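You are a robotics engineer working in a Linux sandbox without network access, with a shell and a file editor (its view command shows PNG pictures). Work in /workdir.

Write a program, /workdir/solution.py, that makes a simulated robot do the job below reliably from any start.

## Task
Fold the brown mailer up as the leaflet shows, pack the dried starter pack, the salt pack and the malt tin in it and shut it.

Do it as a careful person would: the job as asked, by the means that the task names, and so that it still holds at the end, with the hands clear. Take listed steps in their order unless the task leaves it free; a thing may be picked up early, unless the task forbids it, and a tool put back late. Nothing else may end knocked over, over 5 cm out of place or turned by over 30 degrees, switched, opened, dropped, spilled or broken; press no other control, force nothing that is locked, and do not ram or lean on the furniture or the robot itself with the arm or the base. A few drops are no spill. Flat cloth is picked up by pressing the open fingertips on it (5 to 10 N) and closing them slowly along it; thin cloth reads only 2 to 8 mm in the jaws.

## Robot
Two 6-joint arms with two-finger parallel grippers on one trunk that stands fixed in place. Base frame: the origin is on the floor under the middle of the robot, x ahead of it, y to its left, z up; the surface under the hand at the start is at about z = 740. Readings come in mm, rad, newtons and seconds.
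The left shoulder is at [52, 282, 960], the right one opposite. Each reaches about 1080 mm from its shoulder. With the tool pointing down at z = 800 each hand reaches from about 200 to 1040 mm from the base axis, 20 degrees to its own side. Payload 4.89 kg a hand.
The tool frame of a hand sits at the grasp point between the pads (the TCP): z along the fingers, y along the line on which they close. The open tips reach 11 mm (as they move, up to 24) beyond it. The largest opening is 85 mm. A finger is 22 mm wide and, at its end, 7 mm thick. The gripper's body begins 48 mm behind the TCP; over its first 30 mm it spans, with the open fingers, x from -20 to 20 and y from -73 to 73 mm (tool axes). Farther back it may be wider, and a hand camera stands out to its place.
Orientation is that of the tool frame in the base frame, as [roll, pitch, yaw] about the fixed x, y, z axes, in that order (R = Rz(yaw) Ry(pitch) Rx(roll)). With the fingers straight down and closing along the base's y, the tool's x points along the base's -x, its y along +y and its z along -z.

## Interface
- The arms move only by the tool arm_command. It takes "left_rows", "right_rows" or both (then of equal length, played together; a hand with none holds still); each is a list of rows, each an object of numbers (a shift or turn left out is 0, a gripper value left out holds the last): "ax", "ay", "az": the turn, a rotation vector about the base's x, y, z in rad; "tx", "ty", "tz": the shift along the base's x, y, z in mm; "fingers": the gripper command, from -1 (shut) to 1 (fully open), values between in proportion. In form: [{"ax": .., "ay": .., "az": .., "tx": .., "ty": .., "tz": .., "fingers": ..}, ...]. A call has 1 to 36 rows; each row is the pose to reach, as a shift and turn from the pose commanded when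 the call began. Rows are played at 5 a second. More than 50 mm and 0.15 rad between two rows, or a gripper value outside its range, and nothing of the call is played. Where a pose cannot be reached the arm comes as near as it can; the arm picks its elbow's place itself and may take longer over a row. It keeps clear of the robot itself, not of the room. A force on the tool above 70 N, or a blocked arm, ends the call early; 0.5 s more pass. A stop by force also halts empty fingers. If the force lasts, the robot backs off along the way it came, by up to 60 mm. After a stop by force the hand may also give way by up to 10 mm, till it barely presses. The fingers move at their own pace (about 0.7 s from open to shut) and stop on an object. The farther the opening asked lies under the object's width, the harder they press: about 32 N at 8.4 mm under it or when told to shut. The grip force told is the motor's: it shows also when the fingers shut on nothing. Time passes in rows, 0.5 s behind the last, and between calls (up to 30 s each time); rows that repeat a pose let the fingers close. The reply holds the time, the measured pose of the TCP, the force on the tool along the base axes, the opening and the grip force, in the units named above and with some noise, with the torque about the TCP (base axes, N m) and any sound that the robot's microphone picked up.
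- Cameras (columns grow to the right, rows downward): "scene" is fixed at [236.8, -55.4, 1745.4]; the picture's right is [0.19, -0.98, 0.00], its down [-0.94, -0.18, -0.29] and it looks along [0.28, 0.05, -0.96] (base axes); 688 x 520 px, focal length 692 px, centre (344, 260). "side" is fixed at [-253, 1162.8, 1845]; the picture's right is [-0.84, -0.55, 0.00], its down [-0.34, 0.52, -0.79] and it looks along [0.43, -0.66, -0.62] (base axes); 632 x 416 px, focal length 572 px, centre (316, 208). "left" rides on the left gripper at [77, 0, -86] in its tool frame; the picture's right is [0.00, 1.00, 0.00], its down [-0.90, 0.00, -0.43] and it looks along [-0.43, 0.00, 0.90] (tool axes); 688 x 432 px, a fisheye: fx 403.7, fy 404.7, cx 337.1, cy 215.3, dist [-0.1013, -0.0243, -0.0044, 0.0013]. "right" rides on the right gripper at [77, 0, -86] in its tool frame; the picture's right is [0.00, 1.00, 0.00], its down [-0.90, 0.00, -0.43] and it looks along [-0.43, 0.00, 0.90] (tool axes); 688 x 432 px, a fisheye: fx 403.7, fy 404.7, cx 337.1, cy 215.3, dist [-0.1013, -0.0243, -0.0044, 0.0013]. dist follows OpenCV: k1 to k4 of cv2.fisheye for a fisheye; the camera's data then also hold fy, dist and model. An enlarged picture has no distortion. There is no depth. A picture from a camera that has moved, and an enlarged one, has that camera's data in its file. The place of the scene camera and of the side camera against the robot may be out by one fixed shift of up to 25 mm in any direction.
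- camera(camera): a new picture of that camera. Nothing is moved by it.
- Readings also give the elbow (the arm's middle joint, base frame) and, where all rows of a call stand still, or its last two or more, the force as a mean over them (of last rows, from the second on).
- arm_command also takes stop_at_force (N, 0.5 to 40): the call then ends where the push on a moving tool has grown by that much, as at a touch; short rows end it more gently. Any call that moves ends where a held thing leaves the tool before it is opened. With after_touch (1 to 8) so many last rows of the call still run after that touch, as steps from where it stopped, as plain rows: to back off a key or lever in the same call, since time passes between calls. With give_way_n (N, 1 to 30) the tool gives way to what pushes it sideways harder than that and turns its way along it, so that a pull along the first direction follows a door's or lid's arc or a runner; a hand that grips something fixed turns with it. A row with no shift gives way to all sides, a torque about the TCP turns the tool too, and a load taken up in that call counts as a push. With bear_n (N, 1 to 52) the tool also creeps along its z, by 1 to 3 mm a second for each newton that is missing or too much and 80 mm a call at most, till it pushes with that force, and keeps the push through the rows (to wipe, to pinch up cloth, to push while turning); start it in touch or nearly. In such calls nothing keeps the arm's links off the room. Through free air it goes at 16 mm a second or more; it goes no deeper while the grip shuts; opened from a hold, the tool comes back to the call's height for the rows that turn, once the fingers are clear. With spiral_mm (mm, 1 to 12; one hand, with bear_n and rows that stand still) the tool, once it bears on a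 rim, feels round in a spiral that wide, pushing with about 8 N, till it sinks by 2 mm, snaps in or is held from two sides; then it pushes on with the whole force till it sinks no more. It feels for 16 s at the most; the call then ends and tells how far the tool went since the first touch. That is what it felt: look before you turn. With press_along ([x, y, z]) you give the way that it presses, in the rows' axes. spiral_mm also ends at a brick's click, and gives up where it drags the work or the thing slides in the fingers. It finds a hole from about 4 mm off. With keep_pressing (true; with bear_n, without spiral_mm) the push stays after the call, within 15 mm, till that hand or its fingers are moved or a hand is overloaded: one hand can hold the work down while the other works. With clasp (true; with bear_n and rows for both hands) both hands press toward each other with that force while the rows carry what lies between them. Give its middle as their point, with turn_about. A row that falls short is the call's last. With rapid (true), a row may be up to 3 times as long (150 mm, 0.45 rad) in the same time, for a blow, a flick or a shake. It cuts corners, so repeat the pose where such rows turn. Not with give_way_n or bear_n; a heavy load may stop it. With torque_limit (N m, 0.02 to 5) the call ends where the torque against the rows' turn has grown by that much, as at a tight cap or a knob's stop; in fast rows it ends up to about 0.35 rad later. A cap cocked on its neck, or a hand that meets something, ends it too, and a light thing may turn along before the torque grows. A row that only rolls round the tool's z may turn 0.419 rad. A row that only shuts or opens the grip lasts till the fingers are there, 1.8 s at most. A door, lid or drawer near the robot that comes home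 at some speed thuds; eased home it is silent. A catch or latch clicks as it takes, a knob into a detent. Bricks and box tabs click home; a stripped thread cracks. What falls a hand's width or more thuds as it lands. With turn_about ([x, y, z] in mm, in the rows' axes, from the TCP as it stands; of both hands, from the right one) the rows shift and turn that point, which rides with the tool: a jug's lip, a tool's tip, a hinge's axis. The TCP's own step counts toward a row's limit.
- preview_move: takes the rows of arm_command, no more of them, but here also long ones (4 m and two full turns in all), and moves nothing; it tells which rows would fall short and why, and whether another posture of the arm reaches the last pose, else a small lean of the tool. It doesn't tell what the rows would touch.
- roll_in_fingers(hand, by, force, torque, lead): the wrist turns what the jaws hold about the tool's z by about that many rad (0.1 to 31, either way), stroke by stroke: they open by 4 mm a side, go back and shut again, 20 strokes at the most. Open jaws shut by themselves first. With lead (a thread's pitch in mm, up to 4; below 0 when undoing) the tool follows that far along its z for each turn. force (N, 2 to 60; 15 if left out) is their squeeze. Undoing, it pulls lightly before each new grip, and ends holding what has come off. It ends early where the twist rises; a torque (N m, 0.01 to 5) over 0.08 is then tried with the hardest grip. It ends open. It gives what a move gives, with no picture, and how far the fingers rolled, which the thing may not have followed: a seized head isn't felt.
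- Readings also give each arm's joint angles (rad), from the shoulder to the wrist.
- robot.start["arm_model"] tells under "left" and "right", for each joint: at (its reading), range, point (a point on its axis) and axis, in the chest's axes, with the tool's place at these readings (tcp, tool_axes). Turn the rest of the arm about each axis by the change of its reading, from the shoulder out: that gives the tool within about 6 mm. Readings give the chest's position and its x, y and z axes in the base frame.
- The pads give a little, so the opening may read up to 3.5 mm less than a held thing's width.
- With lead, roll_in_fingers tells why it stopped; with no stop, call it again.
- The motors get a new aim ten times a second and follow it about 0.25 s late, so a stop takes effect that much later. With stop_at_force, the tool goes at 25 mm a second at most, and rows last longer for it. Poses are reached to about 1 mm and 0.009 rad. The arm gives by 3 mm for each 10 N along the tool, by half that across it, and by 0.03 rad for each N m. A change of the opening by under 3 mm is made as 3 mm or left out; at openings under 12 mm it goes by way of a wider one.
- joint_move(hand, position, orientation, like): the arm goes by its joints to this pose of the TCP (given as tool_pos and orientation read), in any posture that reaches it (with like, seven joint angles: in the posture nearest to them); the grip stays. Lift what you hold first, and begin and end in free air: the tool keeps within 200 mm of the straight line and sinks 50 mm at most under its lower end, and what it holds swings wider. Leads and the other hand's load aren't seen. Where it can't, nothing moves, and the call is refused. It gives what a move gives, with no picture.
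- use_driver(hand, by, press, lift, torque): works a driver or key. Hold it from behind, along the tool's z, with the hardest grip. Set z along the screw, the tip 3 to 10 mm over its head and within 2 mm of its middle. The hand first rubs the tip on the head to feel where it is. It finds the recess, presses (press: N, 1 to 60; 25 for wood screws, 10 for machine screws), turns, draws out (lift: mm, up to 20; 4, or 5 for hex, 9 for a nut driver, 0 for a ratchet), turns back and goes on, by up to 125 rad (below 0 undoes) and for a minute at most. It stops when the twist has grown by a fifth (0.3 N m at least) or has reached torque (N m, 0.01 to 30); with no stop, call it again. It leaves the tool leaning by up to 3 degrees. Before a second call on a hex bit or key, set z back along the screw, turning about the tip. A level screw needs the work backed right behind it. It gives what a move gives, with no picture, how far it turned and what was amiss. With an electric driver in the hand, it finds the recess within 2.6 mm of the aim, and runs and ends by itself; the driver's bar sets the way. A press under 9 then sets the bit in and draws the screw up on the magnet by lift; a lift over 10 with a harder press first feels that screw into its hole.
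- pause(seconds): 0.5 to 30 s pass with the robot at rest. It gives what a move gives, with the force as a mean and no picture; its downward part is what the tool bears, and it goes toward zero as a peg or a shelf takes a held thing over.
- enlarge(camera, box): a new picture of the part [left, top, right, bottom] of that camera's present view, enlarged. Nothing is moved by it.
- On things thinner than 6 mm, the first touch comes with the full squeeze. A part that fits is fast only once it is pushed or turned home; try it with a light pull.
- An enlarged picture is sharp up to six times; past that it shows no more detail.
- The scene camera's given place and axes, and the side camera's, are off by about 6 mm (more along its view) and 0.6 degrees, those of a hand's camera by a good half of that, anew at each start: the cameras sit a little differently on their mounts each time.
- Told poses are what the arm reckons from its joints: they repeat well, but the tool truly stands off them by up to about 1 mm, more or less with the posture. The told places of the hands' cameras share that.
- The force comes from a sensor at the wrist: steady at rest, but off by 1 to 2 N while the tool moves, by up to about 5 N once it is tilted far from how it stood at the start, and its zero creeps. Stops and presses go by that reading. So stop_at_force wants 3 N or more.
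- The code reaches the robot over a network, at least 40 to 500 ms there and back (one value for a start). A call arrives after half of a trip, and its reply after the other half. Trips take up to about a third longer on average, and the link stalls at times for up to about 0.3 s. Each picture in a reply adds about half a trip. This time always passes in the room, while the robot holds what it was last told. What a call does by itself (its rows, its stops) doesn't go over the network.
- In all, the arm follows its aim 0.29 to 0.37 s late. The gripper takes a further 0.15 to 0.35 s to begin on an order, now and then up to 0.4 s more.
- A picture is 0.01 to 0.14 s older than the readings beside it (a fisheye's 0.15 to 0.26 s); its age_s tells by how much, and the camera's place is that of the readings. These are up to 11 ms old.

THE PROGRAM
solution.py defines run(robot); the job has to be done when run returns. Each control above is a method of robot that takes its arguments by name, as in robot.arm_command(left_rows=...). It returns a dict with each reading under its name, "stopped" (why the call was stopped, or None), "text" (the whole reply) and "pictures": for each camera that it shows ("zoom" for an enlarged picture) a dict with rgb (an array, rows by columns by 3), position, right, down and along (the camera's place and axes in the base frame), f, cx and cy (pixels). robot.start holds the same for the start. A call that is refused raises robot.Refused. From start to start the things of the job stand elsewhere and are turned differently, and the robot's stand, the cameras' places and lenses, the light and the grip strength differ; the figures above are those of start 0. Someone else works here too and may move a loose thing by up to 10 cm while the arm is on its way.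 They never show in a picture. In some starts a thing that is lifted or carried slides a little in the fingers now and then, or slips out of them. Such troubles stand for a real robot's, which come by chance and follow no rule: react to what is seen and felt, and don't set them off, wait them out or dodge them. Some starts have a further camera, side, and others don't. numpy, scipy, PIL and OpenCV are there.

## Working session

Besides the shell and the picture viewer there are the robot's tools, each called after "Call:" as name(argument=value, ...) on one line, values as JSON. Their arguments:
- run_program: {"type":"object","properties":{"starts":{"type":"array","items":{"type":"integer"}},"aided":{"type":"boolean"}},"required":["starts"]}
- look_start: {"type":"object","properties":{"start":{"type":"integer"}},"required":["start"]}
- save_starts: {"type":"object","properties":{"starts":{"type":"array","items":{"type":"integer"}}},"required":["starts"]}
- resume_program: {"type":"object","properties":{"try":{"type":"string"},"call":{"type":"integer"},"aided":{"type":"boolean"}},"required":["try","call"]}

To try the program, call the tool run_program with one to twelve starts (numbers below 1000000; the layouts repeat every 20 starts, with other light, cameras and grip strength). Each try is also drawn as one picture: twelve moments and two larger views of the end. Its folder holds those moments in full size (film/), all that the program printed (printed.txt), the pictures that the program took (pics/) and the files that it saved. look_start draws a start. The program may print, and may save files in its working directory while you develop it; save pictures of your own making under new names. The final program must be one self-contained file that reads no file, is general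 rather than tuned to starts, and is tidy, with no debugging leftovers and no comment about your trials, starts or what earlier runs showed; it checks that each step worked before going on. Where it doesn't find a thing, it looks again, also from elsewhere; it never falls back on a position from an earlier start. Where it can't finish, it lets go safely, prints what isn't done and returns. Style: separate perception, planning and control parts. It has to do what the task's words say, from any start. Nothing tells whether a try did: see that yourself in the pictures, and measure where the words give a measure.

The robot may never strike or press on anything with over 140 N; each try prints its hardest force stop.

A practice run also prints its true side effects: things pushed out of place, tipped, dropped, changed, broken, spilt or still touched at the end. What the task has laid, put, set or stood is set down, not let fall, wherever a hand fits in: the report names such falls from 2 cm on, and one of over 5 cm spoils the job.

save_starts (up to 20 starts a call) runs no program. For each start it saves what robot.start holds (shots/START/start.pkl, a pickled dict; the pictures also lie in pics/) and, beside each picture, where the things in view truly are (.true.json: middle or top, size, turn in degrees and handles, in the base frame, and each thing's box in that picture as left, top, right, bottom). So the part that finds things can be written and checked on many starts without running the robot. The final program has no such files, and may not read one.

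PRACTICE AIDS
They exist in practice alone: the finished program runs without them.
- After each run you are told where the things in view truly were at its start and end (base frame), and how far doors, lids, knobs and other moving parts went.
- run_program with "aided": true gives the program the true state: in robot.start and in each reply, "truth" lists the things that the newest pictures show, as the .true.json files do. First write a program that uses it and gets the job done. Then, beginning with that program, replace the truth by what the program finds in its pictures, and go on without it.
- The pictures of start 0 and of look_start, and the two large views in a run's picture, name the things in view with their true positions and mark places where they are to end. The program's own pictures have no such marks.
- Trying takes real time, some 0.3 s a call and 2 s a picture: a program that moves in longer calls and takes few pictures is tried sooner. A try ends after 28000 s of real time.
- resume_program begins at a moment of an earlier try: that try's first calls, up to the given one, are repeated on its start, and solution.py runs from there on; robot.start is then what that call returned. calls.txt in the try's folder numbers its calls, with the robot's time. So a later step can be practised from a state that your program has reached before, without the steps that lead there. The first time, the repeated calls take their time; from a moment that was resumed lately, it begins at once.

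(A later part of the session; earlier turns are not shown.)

```bash
cd /workdir && wc -l src/*.py && cat mk r all.sh hits.sh
```

```text
  182 src/a_geometry.py
  362 src/b_vision.py
  109 src/c_arms.py
  157 src/c_plan.py
  108 src/d_control.py
  418 src/e_skills.py
  325 src/f_job.py
   83 src/x_dev.py
 1744 total
#!/bin/bash
cd /workdir; python3 build.py src/a_geometry.py src/b_vision.py src/c_arms.py src/c_plan.py src/d_control.py src/e_skills.py src/f_job.py "$@"
#!/bin/bash
PYTHONPATH=$PYTHONPATH:/workdir/rep:/workdir python3 "$@"
#!/bin/bash
# all.sh hook layouts...
cd /workdir; hook=$1; shift
./mk src/x_dev.py; cp solution.py /tmp/dry/sol.py
export OMP_NUM_THREADS=1 OPENBLAS_NUM_THREADS=1
printf '%s\n' "$@" | xargs -P2 -I{} sh -c "./r rep/full.py {} $hook > /tmp/dry/out{}.txt 2>&1"
for n in "$@"; do cut -c1-250 /tmp/dry/out$n.txt; done
#!/bin/bash
for n in "$@"; do echo "== $n $(grep -E 'station' /tmp/dry/$n/log.txt | awk '{printf "%s,%s ",$(NF-2),$(NF-1)}')"; grep -E "HITS|!!" /tmp/dry/$n/log.txt | sed -E "s/err\([^)]*\)//; s/[LR]\[[^]]*\] w[-0-9.]*//g; s/sc [0-9.,]*//; s/ +/ /g" | grep -vE "\{'left (spr left lid wing|palm tuck flap|spr tuck flap)'\}" | cut -c1-170; done
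```

```bash
cd /workdir && cat src/a_geometry.py src/c_arms.py
```

```text
import re
from itertools import product

import cv2
import numpy as np
from scipy import ndimage, sparse
from scipy.sparse.csgraph import dijkstra
from scipy.spatial.transform import Rotation

# ======================================================================================
# Geometry: small helpers, the gripper and the mailer (mm and degrees throughout)
# ======================================================================================

U, V, UP = np.eye(3)
SIDE = {"left": -1, "right": 1}
OTHER = {"left": "right", "right": "left"}


class Trouble(Exception):
    """A step could not be done."""


def vec(*values):
    return np.array(values, float)


def unit(v):
    return np.asarray(v, float) / np.linalg.norm(v)


def sin(degrees):
    return np.sin(np.radians(degrees))


def cos(degrees):
    return np.cos(np.radians(degrees))


def wrap(degrees, period=360.0):
    return (degrees + period / 2) % period - period / 2


def turn(axis, degrees):
    return Rotation.from_rotvec(unit(axis) * np.radians(degrees)).as_matrix()


def blend(first, last, part):
    """The orientation that lies so far on the way from one to the other."""
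    return Rotation.from_rotvec(Rotation.from_matrix(last @ first.T).as_rotvec() * part).as_matrix() @ first


def sweep(first, last, step):
    return np.linspace(first, last, int(np.ceil(abs(last - first) / step)) + 1)


class Frame:
    """A place and an orientation."""

    def __init__(self, origin, axes):
        self.origin, self.axes = np.asarray(origin, float), np.asarray(axes, float)

    @classmethod
    def level(cls, x, y, z, yaw):
        return cls((x, y, z), turn(UP, yaw))

    @property
    def yaw(self):
        return np.degrees(np.arctan2(self.axes[1, 0], self.axes[0, 0]))

    def __mul__(self, other):
        return Frame(self.world(other.origin), self.axes @ other.axes)

    def inverse(self):
        return Frame(-self.origin @ self.axes, self.axes.T)

    def world(self, points):
        return np.asarray(points) @ self.axes.T + self.origin

    def local(self, points):
        return (np.asarray(points) - self.origin) @ self.axes

    def moved(self, shift):
        return Frame(self.origin + shift, self.axes)

    def drawn_back(self, distance):
        return self.moved(-distance * self.axes[:, 2])


PAD_HALF_WIDTH, PAD_THICKNESS = 11.0, 6.7


def tip_length(opening):
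    """How far the fingertips reach beyond the TCP at this opening."""
    return np.sqrt(57.5 ** 2 - (opening / 2 - 5.5) ** 2) - 33.0


def stance(camera, lean_u=0.0, lean_v=0.0):
    """Tool axes with the fingers down, the wrist leaning so, and the camera toward `camera`."""
    z = -unit((np.tan(np.radians(lean_u)), np.tan(np.radians(lean_v)), 1.0))
    x = unit(camera - z * (camera @ z))
    return np.column_stack([x, np.cross(z, x), z])


def tip_at(point, axes, opening=0.0):
    """The tool pose with the middle between the fingertips at `point`."""
    return Frame(point - axes[:, 2] * tip_length(opening), axes)


def tip_against(point, push, axes, opening=0.0):
    """The tool pose whose fingertips, moving along `push`, just reach `point`."""
    reach = PAD_HALF_WIDTH * abs(axes[:, 0] @ push) + (opening / 2 + PAD_THICKNESS) * abs(axes[:, 1] @ push)
    return tip_at(point - reach * push, axes, opening)


# The mailer's frame lies on the table under the middle of its base: u runs along the base to the
# right, v across it toward the lid. Outlines are those of the flat blank.
CARD = 3.0
HALF_DEPTH, HALF_LENGTH, EAR_HINGE, WING_HINGE, WALL, LID = 51.6, 93.4, 90.0, 82.0, 61.0, 99.6


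def both_halves(half):
    return half + [(-u, v) for u, v in half[::-1]]


def describe_mailer():
    """For each panel: the one it hangs on, a point of its crease, the way out from there, its outline."""
    panels = {
        "base": (None, (0, 0), V, both_halves([(93.4, -51.6), (93.4, 51.6)])),
        "front": ("base", (0, -51.6), -V, both_halves([(5, -103), (12, -112.6), (90, -112.6), (90, -51.6)])),
        "back": ("base", (0, 51.6), V, both_halves([(90, 51.6), (90, 112.6)])),
        "lid": ("back", (0, 112.6), V, both_halves([(82, 112.6), (82, 212.2)])),
        "flap": ("lid", (0, 212.2), V, both_halves([(77.5, 212.2), (77.5, 244.5), (74.6, 255.5), (66.5, 263.6), (55.5, 266.5)])),
    }
    ear = [(90, 54.5), (137.5, 54.5), (137.5, 94), (112, 110), (90, 110)]
    wing = [(82, 114.5), (92, 115.5), (108, 123), (124, 139), (134, 157), (134, 187), (82, 206)]
    for hand, s in SIDE.items():
        for name, parent, hinge, outline in (
                ("back ear", "back", 90, ear),
                ("front ear", "front", 90, [(u, -v) for u, v in ear]),
                ("wing", "lid", 82, wing),
                ("outer", "base", 93.4, [(93.4, -53), (154.4, -53), (154.4, 53), (93.4, 53)]),
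                ("top", hand + " outer", 154.4, [(154.4, -49), (161.3, -49), (161.3, 49), (154.4, 49)]),
                ("inner", hand + " top", 161.3, [(161.3, -49), (220.3, -46), (220.3, 46), (161.3, 49)])):
            panels[f"{hand} {name}"] = (parent, (s * hinge, 0), s * U, [(s * u, v) for u, v in outline])
    return panels


def dotted(outline, spacing=6.0):
    """Points all round an outline, its corners among them."""
    corners = np.array(outline, float)
    return np.vstack([np.linspace(a, b, int(np.linalg.norm(b - a) / spacing) + 1, endpoint=False)
                      for a, b in zip(corners, np.roll(corners, -1, axis=0))])


PANELS = describe_mailer()
CREASES = list(PANELS)[1:]
FLAT_FACES = {name: [np.insert(dotted(panel[3]), 2, z, axis=1) for z in (0, CARD)] for name, panel in PANELS.items()}


def mailer_faces(angles):
    """The outlines of both faces of every panel, with the creases bent by these angles."""
    frames = {"base": Frame(np.zeros(3), np.eye(3))}
    for name, angle in zip(CREASES, angles):
        parent, hinge, out, _ = PANELS[name]
        hinge, spin = vec(*hinge, CARD / 2), turn(vec(out[1], -out[0], 0), angle)
        frames[name] = frames[parent] * Frame(hinge - spin @ hinge, spin)
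    return [frames[name].world(face) for name in PANELS for face in FLAT_FACES[name]]


# The things to pack: width and length (a round one has none), and their common height.
THINGS = {"malt tin": (46.0, None), "dried starter pack": (45.0, 70.0), "salt pack": (40.0, 65.0)}
THING_HEIGHT = 17.0


def thing_outline(name, z):
    """A thing's outline at this height, its width along x."""
    width, length = THINGS[name]
    if length:
        outline = dotted(both_halves([(width / 2, -length / 2), (width / 2, length / 2)]))
    else:
        outline = width / 2 * np.c_[cos(np.arange(0, 360, 15)), sin(np.arange(0, 360, 15))]
    return np.insert(outline, 2, z, axis=1)

# ======================================================================================
# Planning: what the arms can reach, where the mailer is to lie and how it gets there
# ======================================================================================

HAND_CAPSULES = [((0, 0, 18), (0, 0, -10), 13), ((0, -14, -25), (0, 14, -25), 19), ((0, -46, -65), (0, 46, -65), 22),
                 ((0, 0, -105), (0, 0, -150), 41), ((-38, 0, -95), (-38, 0, -112), 22), ((40, 0, -122), (81, 0, -101), 12),
                 ((81, 0, -101), (82, 0, -103), 23)]
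MAST = (vec((-100, 0, 800)), vec((-50, 0, 1750)), vec(70))
OWN_GAP, ARM_GAP = 22.0, 45.0


def gaps(first, second):
    """The clearance between each capsule (end, end, radius) of one set and each of another."""
    (a, b, r), (c, d, s) = first, second
    points = a[:, None] + (b - a)[:, None] * np.linspace(0, 1, 12)[:, None]
    offsets, along = points[:, :, None] - c, d - c
    part = np.clip(np.sum(offsets * along, -1) / np.sum(along * along, -1), 0, 1)
    return np.linalg.norm(offsets - part[..., None] * along, axis=-1).min(1) - r[:, None] - s


class Arm:
    """The kinematics of one arm, from the robot's own description of it."""

    JOINTS = [0, 1, 3, 4, 5, 6]

    def __init__(self, start, hand):
        model = {key: np.array(value, float) for key, value in start["arm_model"][hand].items()}
        chest = Frame(start["chest position"], np.transpose(start["chest axes"]))
        self.rest, self.limits = model["at"][self.JOINTS], model["range"][self.JOINTS]
        self.points = chest.world(model["point"][self.JOINTS])
        self.axes = np.array([unit(chest.axes @ axis) for axis in model["axis"][self.JOINTS]])
        self.tool = chest * Frame(model["tcp"], Rotation.from_matrix(model["tool_axes"].T).as_matrix())

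    def forward(self, joints):
        """The tool's pose, and a point and the direction of each joint's axis."""
        spins = Rotation.from_rotvec(self.axes * (joints - self.rest)[:, None]).as_matrix()
        link, points, axes = Frame(np.zeros(3), np.eye(3)), [], []
        for point, axis, spin in zip(self.points, self.axes, spins):
            points.append(link.world(point))
            axes.append(link.axes @ axis)
            link = link * Frame(point - spin @ point, spin)
        return link * self.tool, np.array(points), np.array(axes)

    def _refine(self, pose, joints):
        for _ in range(25):
            tool, points, axes = self.forward(joints)
            miss = np.r_[pose.origin - tool.origin, 300 * Rotation.from_matrix(pose.axes @ tool.axes.T).as_rotvec()]
            if np.linalg.norm(miss) < 0.5:
                return joints
            rates = np.c_[np.cross(axes, tool.origin - points), 300 * axes].T
            change = np.linalg.solve(rates.T @ rates + 60 * np.eye(6), rates.T @ miss)
            joints = joints + change * min(1, 0.4 / np.abs(change).max())
        return None

    def solve(self, pose, near=None):
        """Joint angles for the pose, going on from `near` or else in the resting posture; None if out of reach."""
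        if near is None:
            upright = Rotation.align_vectors([self.tool.axes[:, 2]], [pose.axes[:, 2]])[0].as_matrix()
            joints = self._refine(Frame(pose.origin, upright.T @ self.tool.axes), self.rest)
            joints = None if joints is None else self._refine(pose, joints)
            if joints is not None:
                joints[5] = wrap(joints[5], 2 * np.pi)
        else:
            joints = self._refine(pose, near)
        if joints is None or np.any(np.abs(joints - self.limits.mean(1)) > np.ptp(self.limits, axis=1) / 2 - 0.05):
            return None
        return joints

    def follow(self, poses, joints=None, other_arm=None):
        """Joint angles along a path, for as far as the arm can keep to it."""
        result = []
        for pose in poses:
            joints = self.solve(pose, joints)
            if joints is None:
                break
            capsules = self.capsules(joints)
            if self.own_gap(capsules) < OWN_GAP or other_arm and gaps(capsules, other_arm).min() < ARM_GAP:
                break
            result.append(joints)
        return result

    def transit(self, joints, first, last):
        """Poses on the way to `last`: round the arm's own foot, and rolling whichever way round the wrist allows."""
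        parts = np.arange(13) / 12
        points = first.origin + (last.origin - first.origin) * parts[:, None]
        outward = (points - self.points[0]) * (1, 1, 0)
        spans = np.linalg.norm(outward, axis=1)
        detour = np.maximum(np.minimum(np.interp(parts, (0, 1), spans[[0, -1]]), 430) - spans, 0)
        points += outward * (detour / spans)[:, None]
        for roll in (0, 360, -360):
            path = [Frame(point, blend(first.axes, last.axes, part) @ turn(UP, roll * part)) for point, part in zip(points[1:], parts[1:])]
            if len(self.follow(path, joints)) == len(path):
                return path if roll or detour.max() > 10 else [last]
        return [last]

    def capsules(self, joints):
        tool, (base, shoulder, elbow, wrist, roll, flange), axes = self.forward(joints)
        side, along = unit(shoulder - base), tool.axes[:, 2]
        upper = elbow + side * ((shoulder - elbow) @ side)
        parts = [(base - UP * 120, base + UP * 20, 62), (base, shoulder + side * 15, 60), (shoulder, upper, 55),
                 (upper + side * 15, elbow, 58), (elbow, wrist, 42), (wrist - side * 10, roll, 42),
                 (roll + (roll - flange) * 0.15, flange, 42), (flange - along * 115, flange - along * 5, 40)]
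        parts += [(tool.world(a), tool.world(b), r) for a, b, r in HAND_CAPSULES]
        return tuple(np.array(each, float) for each in zip(*parts))

    def own_gap(self, capsules):
        """How near the wrist and hand come to the arm's own foot and upper arm, and the elbow to the camera's mast."""
        return min(gaps([each[:3] for each in capsules], [each[6:] for each in capsules]).min(), gaps(capsules, MAST).min())
```

```bash
cd /workdir && cat src/c_plan.py
```

```text
ASIDE = {"left": Frame((200, 770, TABLE + 300), stance(V - 0.5 * U, -12, 24)),
         "right": Frame((430, -660, TABLE + 300), stance(-V - 0.3 * U))}


def park_pose(hand, box):
    s = SIDE[hand]
    return Frame.level(*box.origin, -90) * tip_at(vec(s * 250, -10, 180), stance(s * U - 0.3 * V, s * 36))


def wall_pinch(u, camera, lean, angle):
    """The tool pose that pinches the front wall when that stands at `angle`."""
    foot, spin = vec(0, -HALF_DEPTH, CARD / 2), turn(U, 90 - angle)
    return Frame(foot - spin @ foot, spin) * tip_at(vec(u, -HALF_DEPTH, 36), stance(camera, lean), CARD)


def slide_pinch(side):
    return wall_pinch(side * 28, side * U, 0, 86)


def patch(u_first, u_last, v_first, v_last):
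    return np.array([(u_first, v_first, 0), (u_last, v_first, 0), (u_last, v_last, 0), (u_first, v_last, 0)], float)


BLANK_MIDDLE = vec(0, 77, 0)
PRISING, HOLDING_SPOT = stance(-V, 0, 3), vec(0, 20, CARD)

# For each stage: the x and y within which both arms reach all round the mailer, and the room that the hands need there.
STATIONS = {
    "walls": ((300, 480), (140, 340), [patch(-200, 30, 200, 300)]),
    "sides": ((400, 500), (140, 380), [patch(-280, 280, -80, 30), patch(-150, 150, 0, 160)]),
    "lid": ((430, 500), (160, 240), [patch(-160, 160, -130, 150)]),
}


class Planner:
    """Chooses poses and routes from the arms' reach and the map of the table."""

    def __init__(self, arms):
        self.arms, self.table = arms, None

    def viewpoints(self, hand, box):
        """Poses from which this hand's camera sees the whole blank, from two sides."""
        middle, arm = box.world(BLANK_MIDDLE), self.arms[hand]
        home = unit((arm.points[0] - middle) * (1, 1, 0))
        poses = [Frame(middle + 30 * home + 67 * way + UP * 310, stance(way)) for way in (turn(UP, a) @ home for a in (-75, 75))]
        return [pose for pose in poses if arm.follow([pose])]

    def _room_behind(self, capsules):
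        """How far an arm keeps from the leaflet, which leans away from it."""
        ends, radii = np.vstack(capsules[:2]), np.tile(capsules[2], 2)
        return np.min(self.table.back + np.minimum(0.4 * (ends[:, 2] - TABLE), 150) - ends[:, 0] - radii)

    def prise(self, box):
        """Which hand lifts the front wall, where along its edge, and how the other hand leans as it holds the base."""
        options = []
        for lifter, u in product(SIDE, (28, -28, 60, -60)):
            arm, holder = self.arms[lifter], self.arms[OTHER[lifter]]
            path = [box * tip_at(vec(u, v, z), PRISING) for v, z in ((-131, 110), (-131, 0), (-40, 45))]
            lifting = [arm.capsules(joints) for joints in arm.follow(path)]
            if len(lifting) < len(path):
                continue
            for azimuth, side in product(range(10, 180, 20), (1, -1)):
                lean = vec(cos(azimuth), sin(azimuth), 0)
                axes = turn(np.cross(UP, lean), 30) @ stance(side * lean)
                reached = holder.follow([box * tip_at(HOLDING_SPOT + UP * z, axes) for z in (90, 0)])
                if len(reached) == 2:
                    holding = holder.capsules(reached[-1])
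                    apart = min(gaps(holding, each).min() for each in lifting)
                    behind = min(map(self._room_behind, [holding, *lifting]))
                    options.append((min(apart, 65) + 2 * min(behind, 15) - abs(u) / 10 + side, lifter, u, axes))
        if not options:
            raise Trouble("the blank is out of reach")
        return max(options, key=lambda option: option[0])[1:]

    def _costs(self, outlines, yaw, pivot):
        """For each cell of the map, how bad it is to have the mailer's point `pivot` there."""
        table, spin = self.table, turn(UP, yaw)
        shapes = [((each - pivot) @ spin.T)[:, 1::-1] / table.CELL for each in outlines]
        half = int(np.abs(np.vstack(shapes)).max()) + 1
        room = cv2.erode(table.clearance, paint([each + half for each in shapes], (2 * half + 1,) * 2), borderType=cv2.BORDER_REPLICATE)
        support = table.SPOTS[..., 0] - (spin @ pivot)[0] - table.edge
        return (np.maximum(24 - room, 0) ** 2 + np.maximum(80 - support, 0) ** 2) / 50

    def _strain(self, points):
        """How awkward it is for the better placed arm to reach down to these points."""
        spans = [np.linalg.norm((points - arm.points[0])[..., :2], axis=-1) for arm in self.arms.values()]
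        return np.min([np.maximum(np.abs(span - 590) - 260, 0) ** 2 / 30 for span in spans], 0)

    def station(self, stage, box, outlines):
        """Where the mailer is to lie for a stage of the work."""
        (x_low, x_high), (y_low, y_high), room = STATIONS[stage]
        x, y = self.table.SPOTS[..., 0], self.table.SPOTS[..., 1]
        costs = self._costs(outlines + room, -90, np.zeros(3)) + np.hypot(x - (x_low + x_high) / 2, y - (y_low + y_high) / 2) / 200
        costs[(x < x_low) | (x > x_high) | (y < y_low) | (y > y_high)] = np.inf
        return Frame.level(*self.table.SPOTS.reshape(-1, 3)[np.argmin(costs)], -90)

    def route(self, box, goal, outlines):
        """Frames through which the mailer slides and turns to the goal, keeping off all else and on the table."""
        if np.linalg.norm(goal.origin - box.origin) < 12 and abs(wrap(goal.yaw - box.yaw)) < 3:
            return []
        outlines = outlines + [patch(-90, 90, -125, 0)]
        corners = np.vstack(outlines)
        pivot = vec(0, (corners[:, 1].min() + corners[:, 1].max()) / 2, 0)
        yaws, part = np.arange(0, 360, 10), np.s_[10:-20:2, 50:-30:2]
        spots = self.table.SPOTS[part]
        costs = 1 + np.array([self._costs(outlines, yaw, pivot)[part] + self._strain(spots + turn(UP, yaw) @ (-V * HALF_DEPTH - pivot))
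                              for yaw in yaws])
        nodes = np.arange(costs.size).reshape(costs.shape)
        links = []
        for k, i, j in product((0, 1), (-1, 0, 1), (-1, 0, 1)):
            here = nodes[:, 1:-1, 1:-1].ravel()
            there = np.roll(nodes, (k, i, j), (0, 1, 2))[:, 1:-1, 1:-1].ravel()
            if (k, i, j) > (0, 0, 0):
                links.append((np.linalg.norm((2 * k, i, j)) * (costs.flat[here] + costs.flat[there]), here, there))
        lengths, heres, theres = map(np.concatenate, zip(*links))

        def node(frame):
            nearest = np.argmin(np.linalg.norm(spots - frame.world(pivot), axis=-1))
            return nodes[int(round(frame.yaw / 10)) % len(yaws)].flat[nearest]

        graph = sparse.csr_matrix((lengths, (heres, theres)), (costs.size,) * 2)
        onward = dijkstra(graph, directed=False, indices=node(goal), return_predecessors=True)[1]
        frames, at = [], onward[node(box)]
        while at >= 0 and at != node(goal):
            k, i, j = np.unravel_index(at, costs.shape)
            frames.append(Frame.level(*(spots[i, j] - turn(UP, yaws[k]) @ pivot), yaws[k]))
            at = onward[at]
        return frames + [goal]

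    def slide(self, box, route):
        """The hand and side of the wall that take the blank farthest along a route, and that part of the route."""
        options = []
        for hand, side in product(("right", "left"), (1, -1)):
            pinch = slide_pinch(side)
            idle = self.arms[OTHER[hand]]
            path = [box * pinch.moved(UP * 100)] + [frame * pinch for frame in [box, *route]]
            reached = self.arms[hand].follow(path, other_arm=idle.capsules(idle.solve(ASIDE[OTHER[hand]])))
            options.append((hand, side, route[:max(0, len(reached) - 2)]))
        hand, side, part = max(options, key=lambda option: len(option[2]))
        if not part:
            raise Trouble("neither hand can slide the blank")
        return hand, side, part

    def grasp(self, name, thing, grip):
        """Of the ways to take a thing with the tool at `grip` in its frame, the handiest for the right arm."""
        arm, options = self.arms["right"], []
        for spin in range(0, 360, 180 if THINGS[name][1] else 30):
            pose = thing * Frame.level(0, 0, 0, spin) * grip
            reached = arm.follow([pose.moved(UP * 110), pose])
            if len(reached) == 2:
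                cramp = max(0, 50 - arm.own_gap(arm.capsules(reached[-1])))
                options.append((abs(wrap(thing.yaw + spin + 90)) + 8 * cramp, pose))
        if not options:
            raise Trouble(f"the {name} is out of reach")
        return min(options, key=lambda option: option[0])[1]
```

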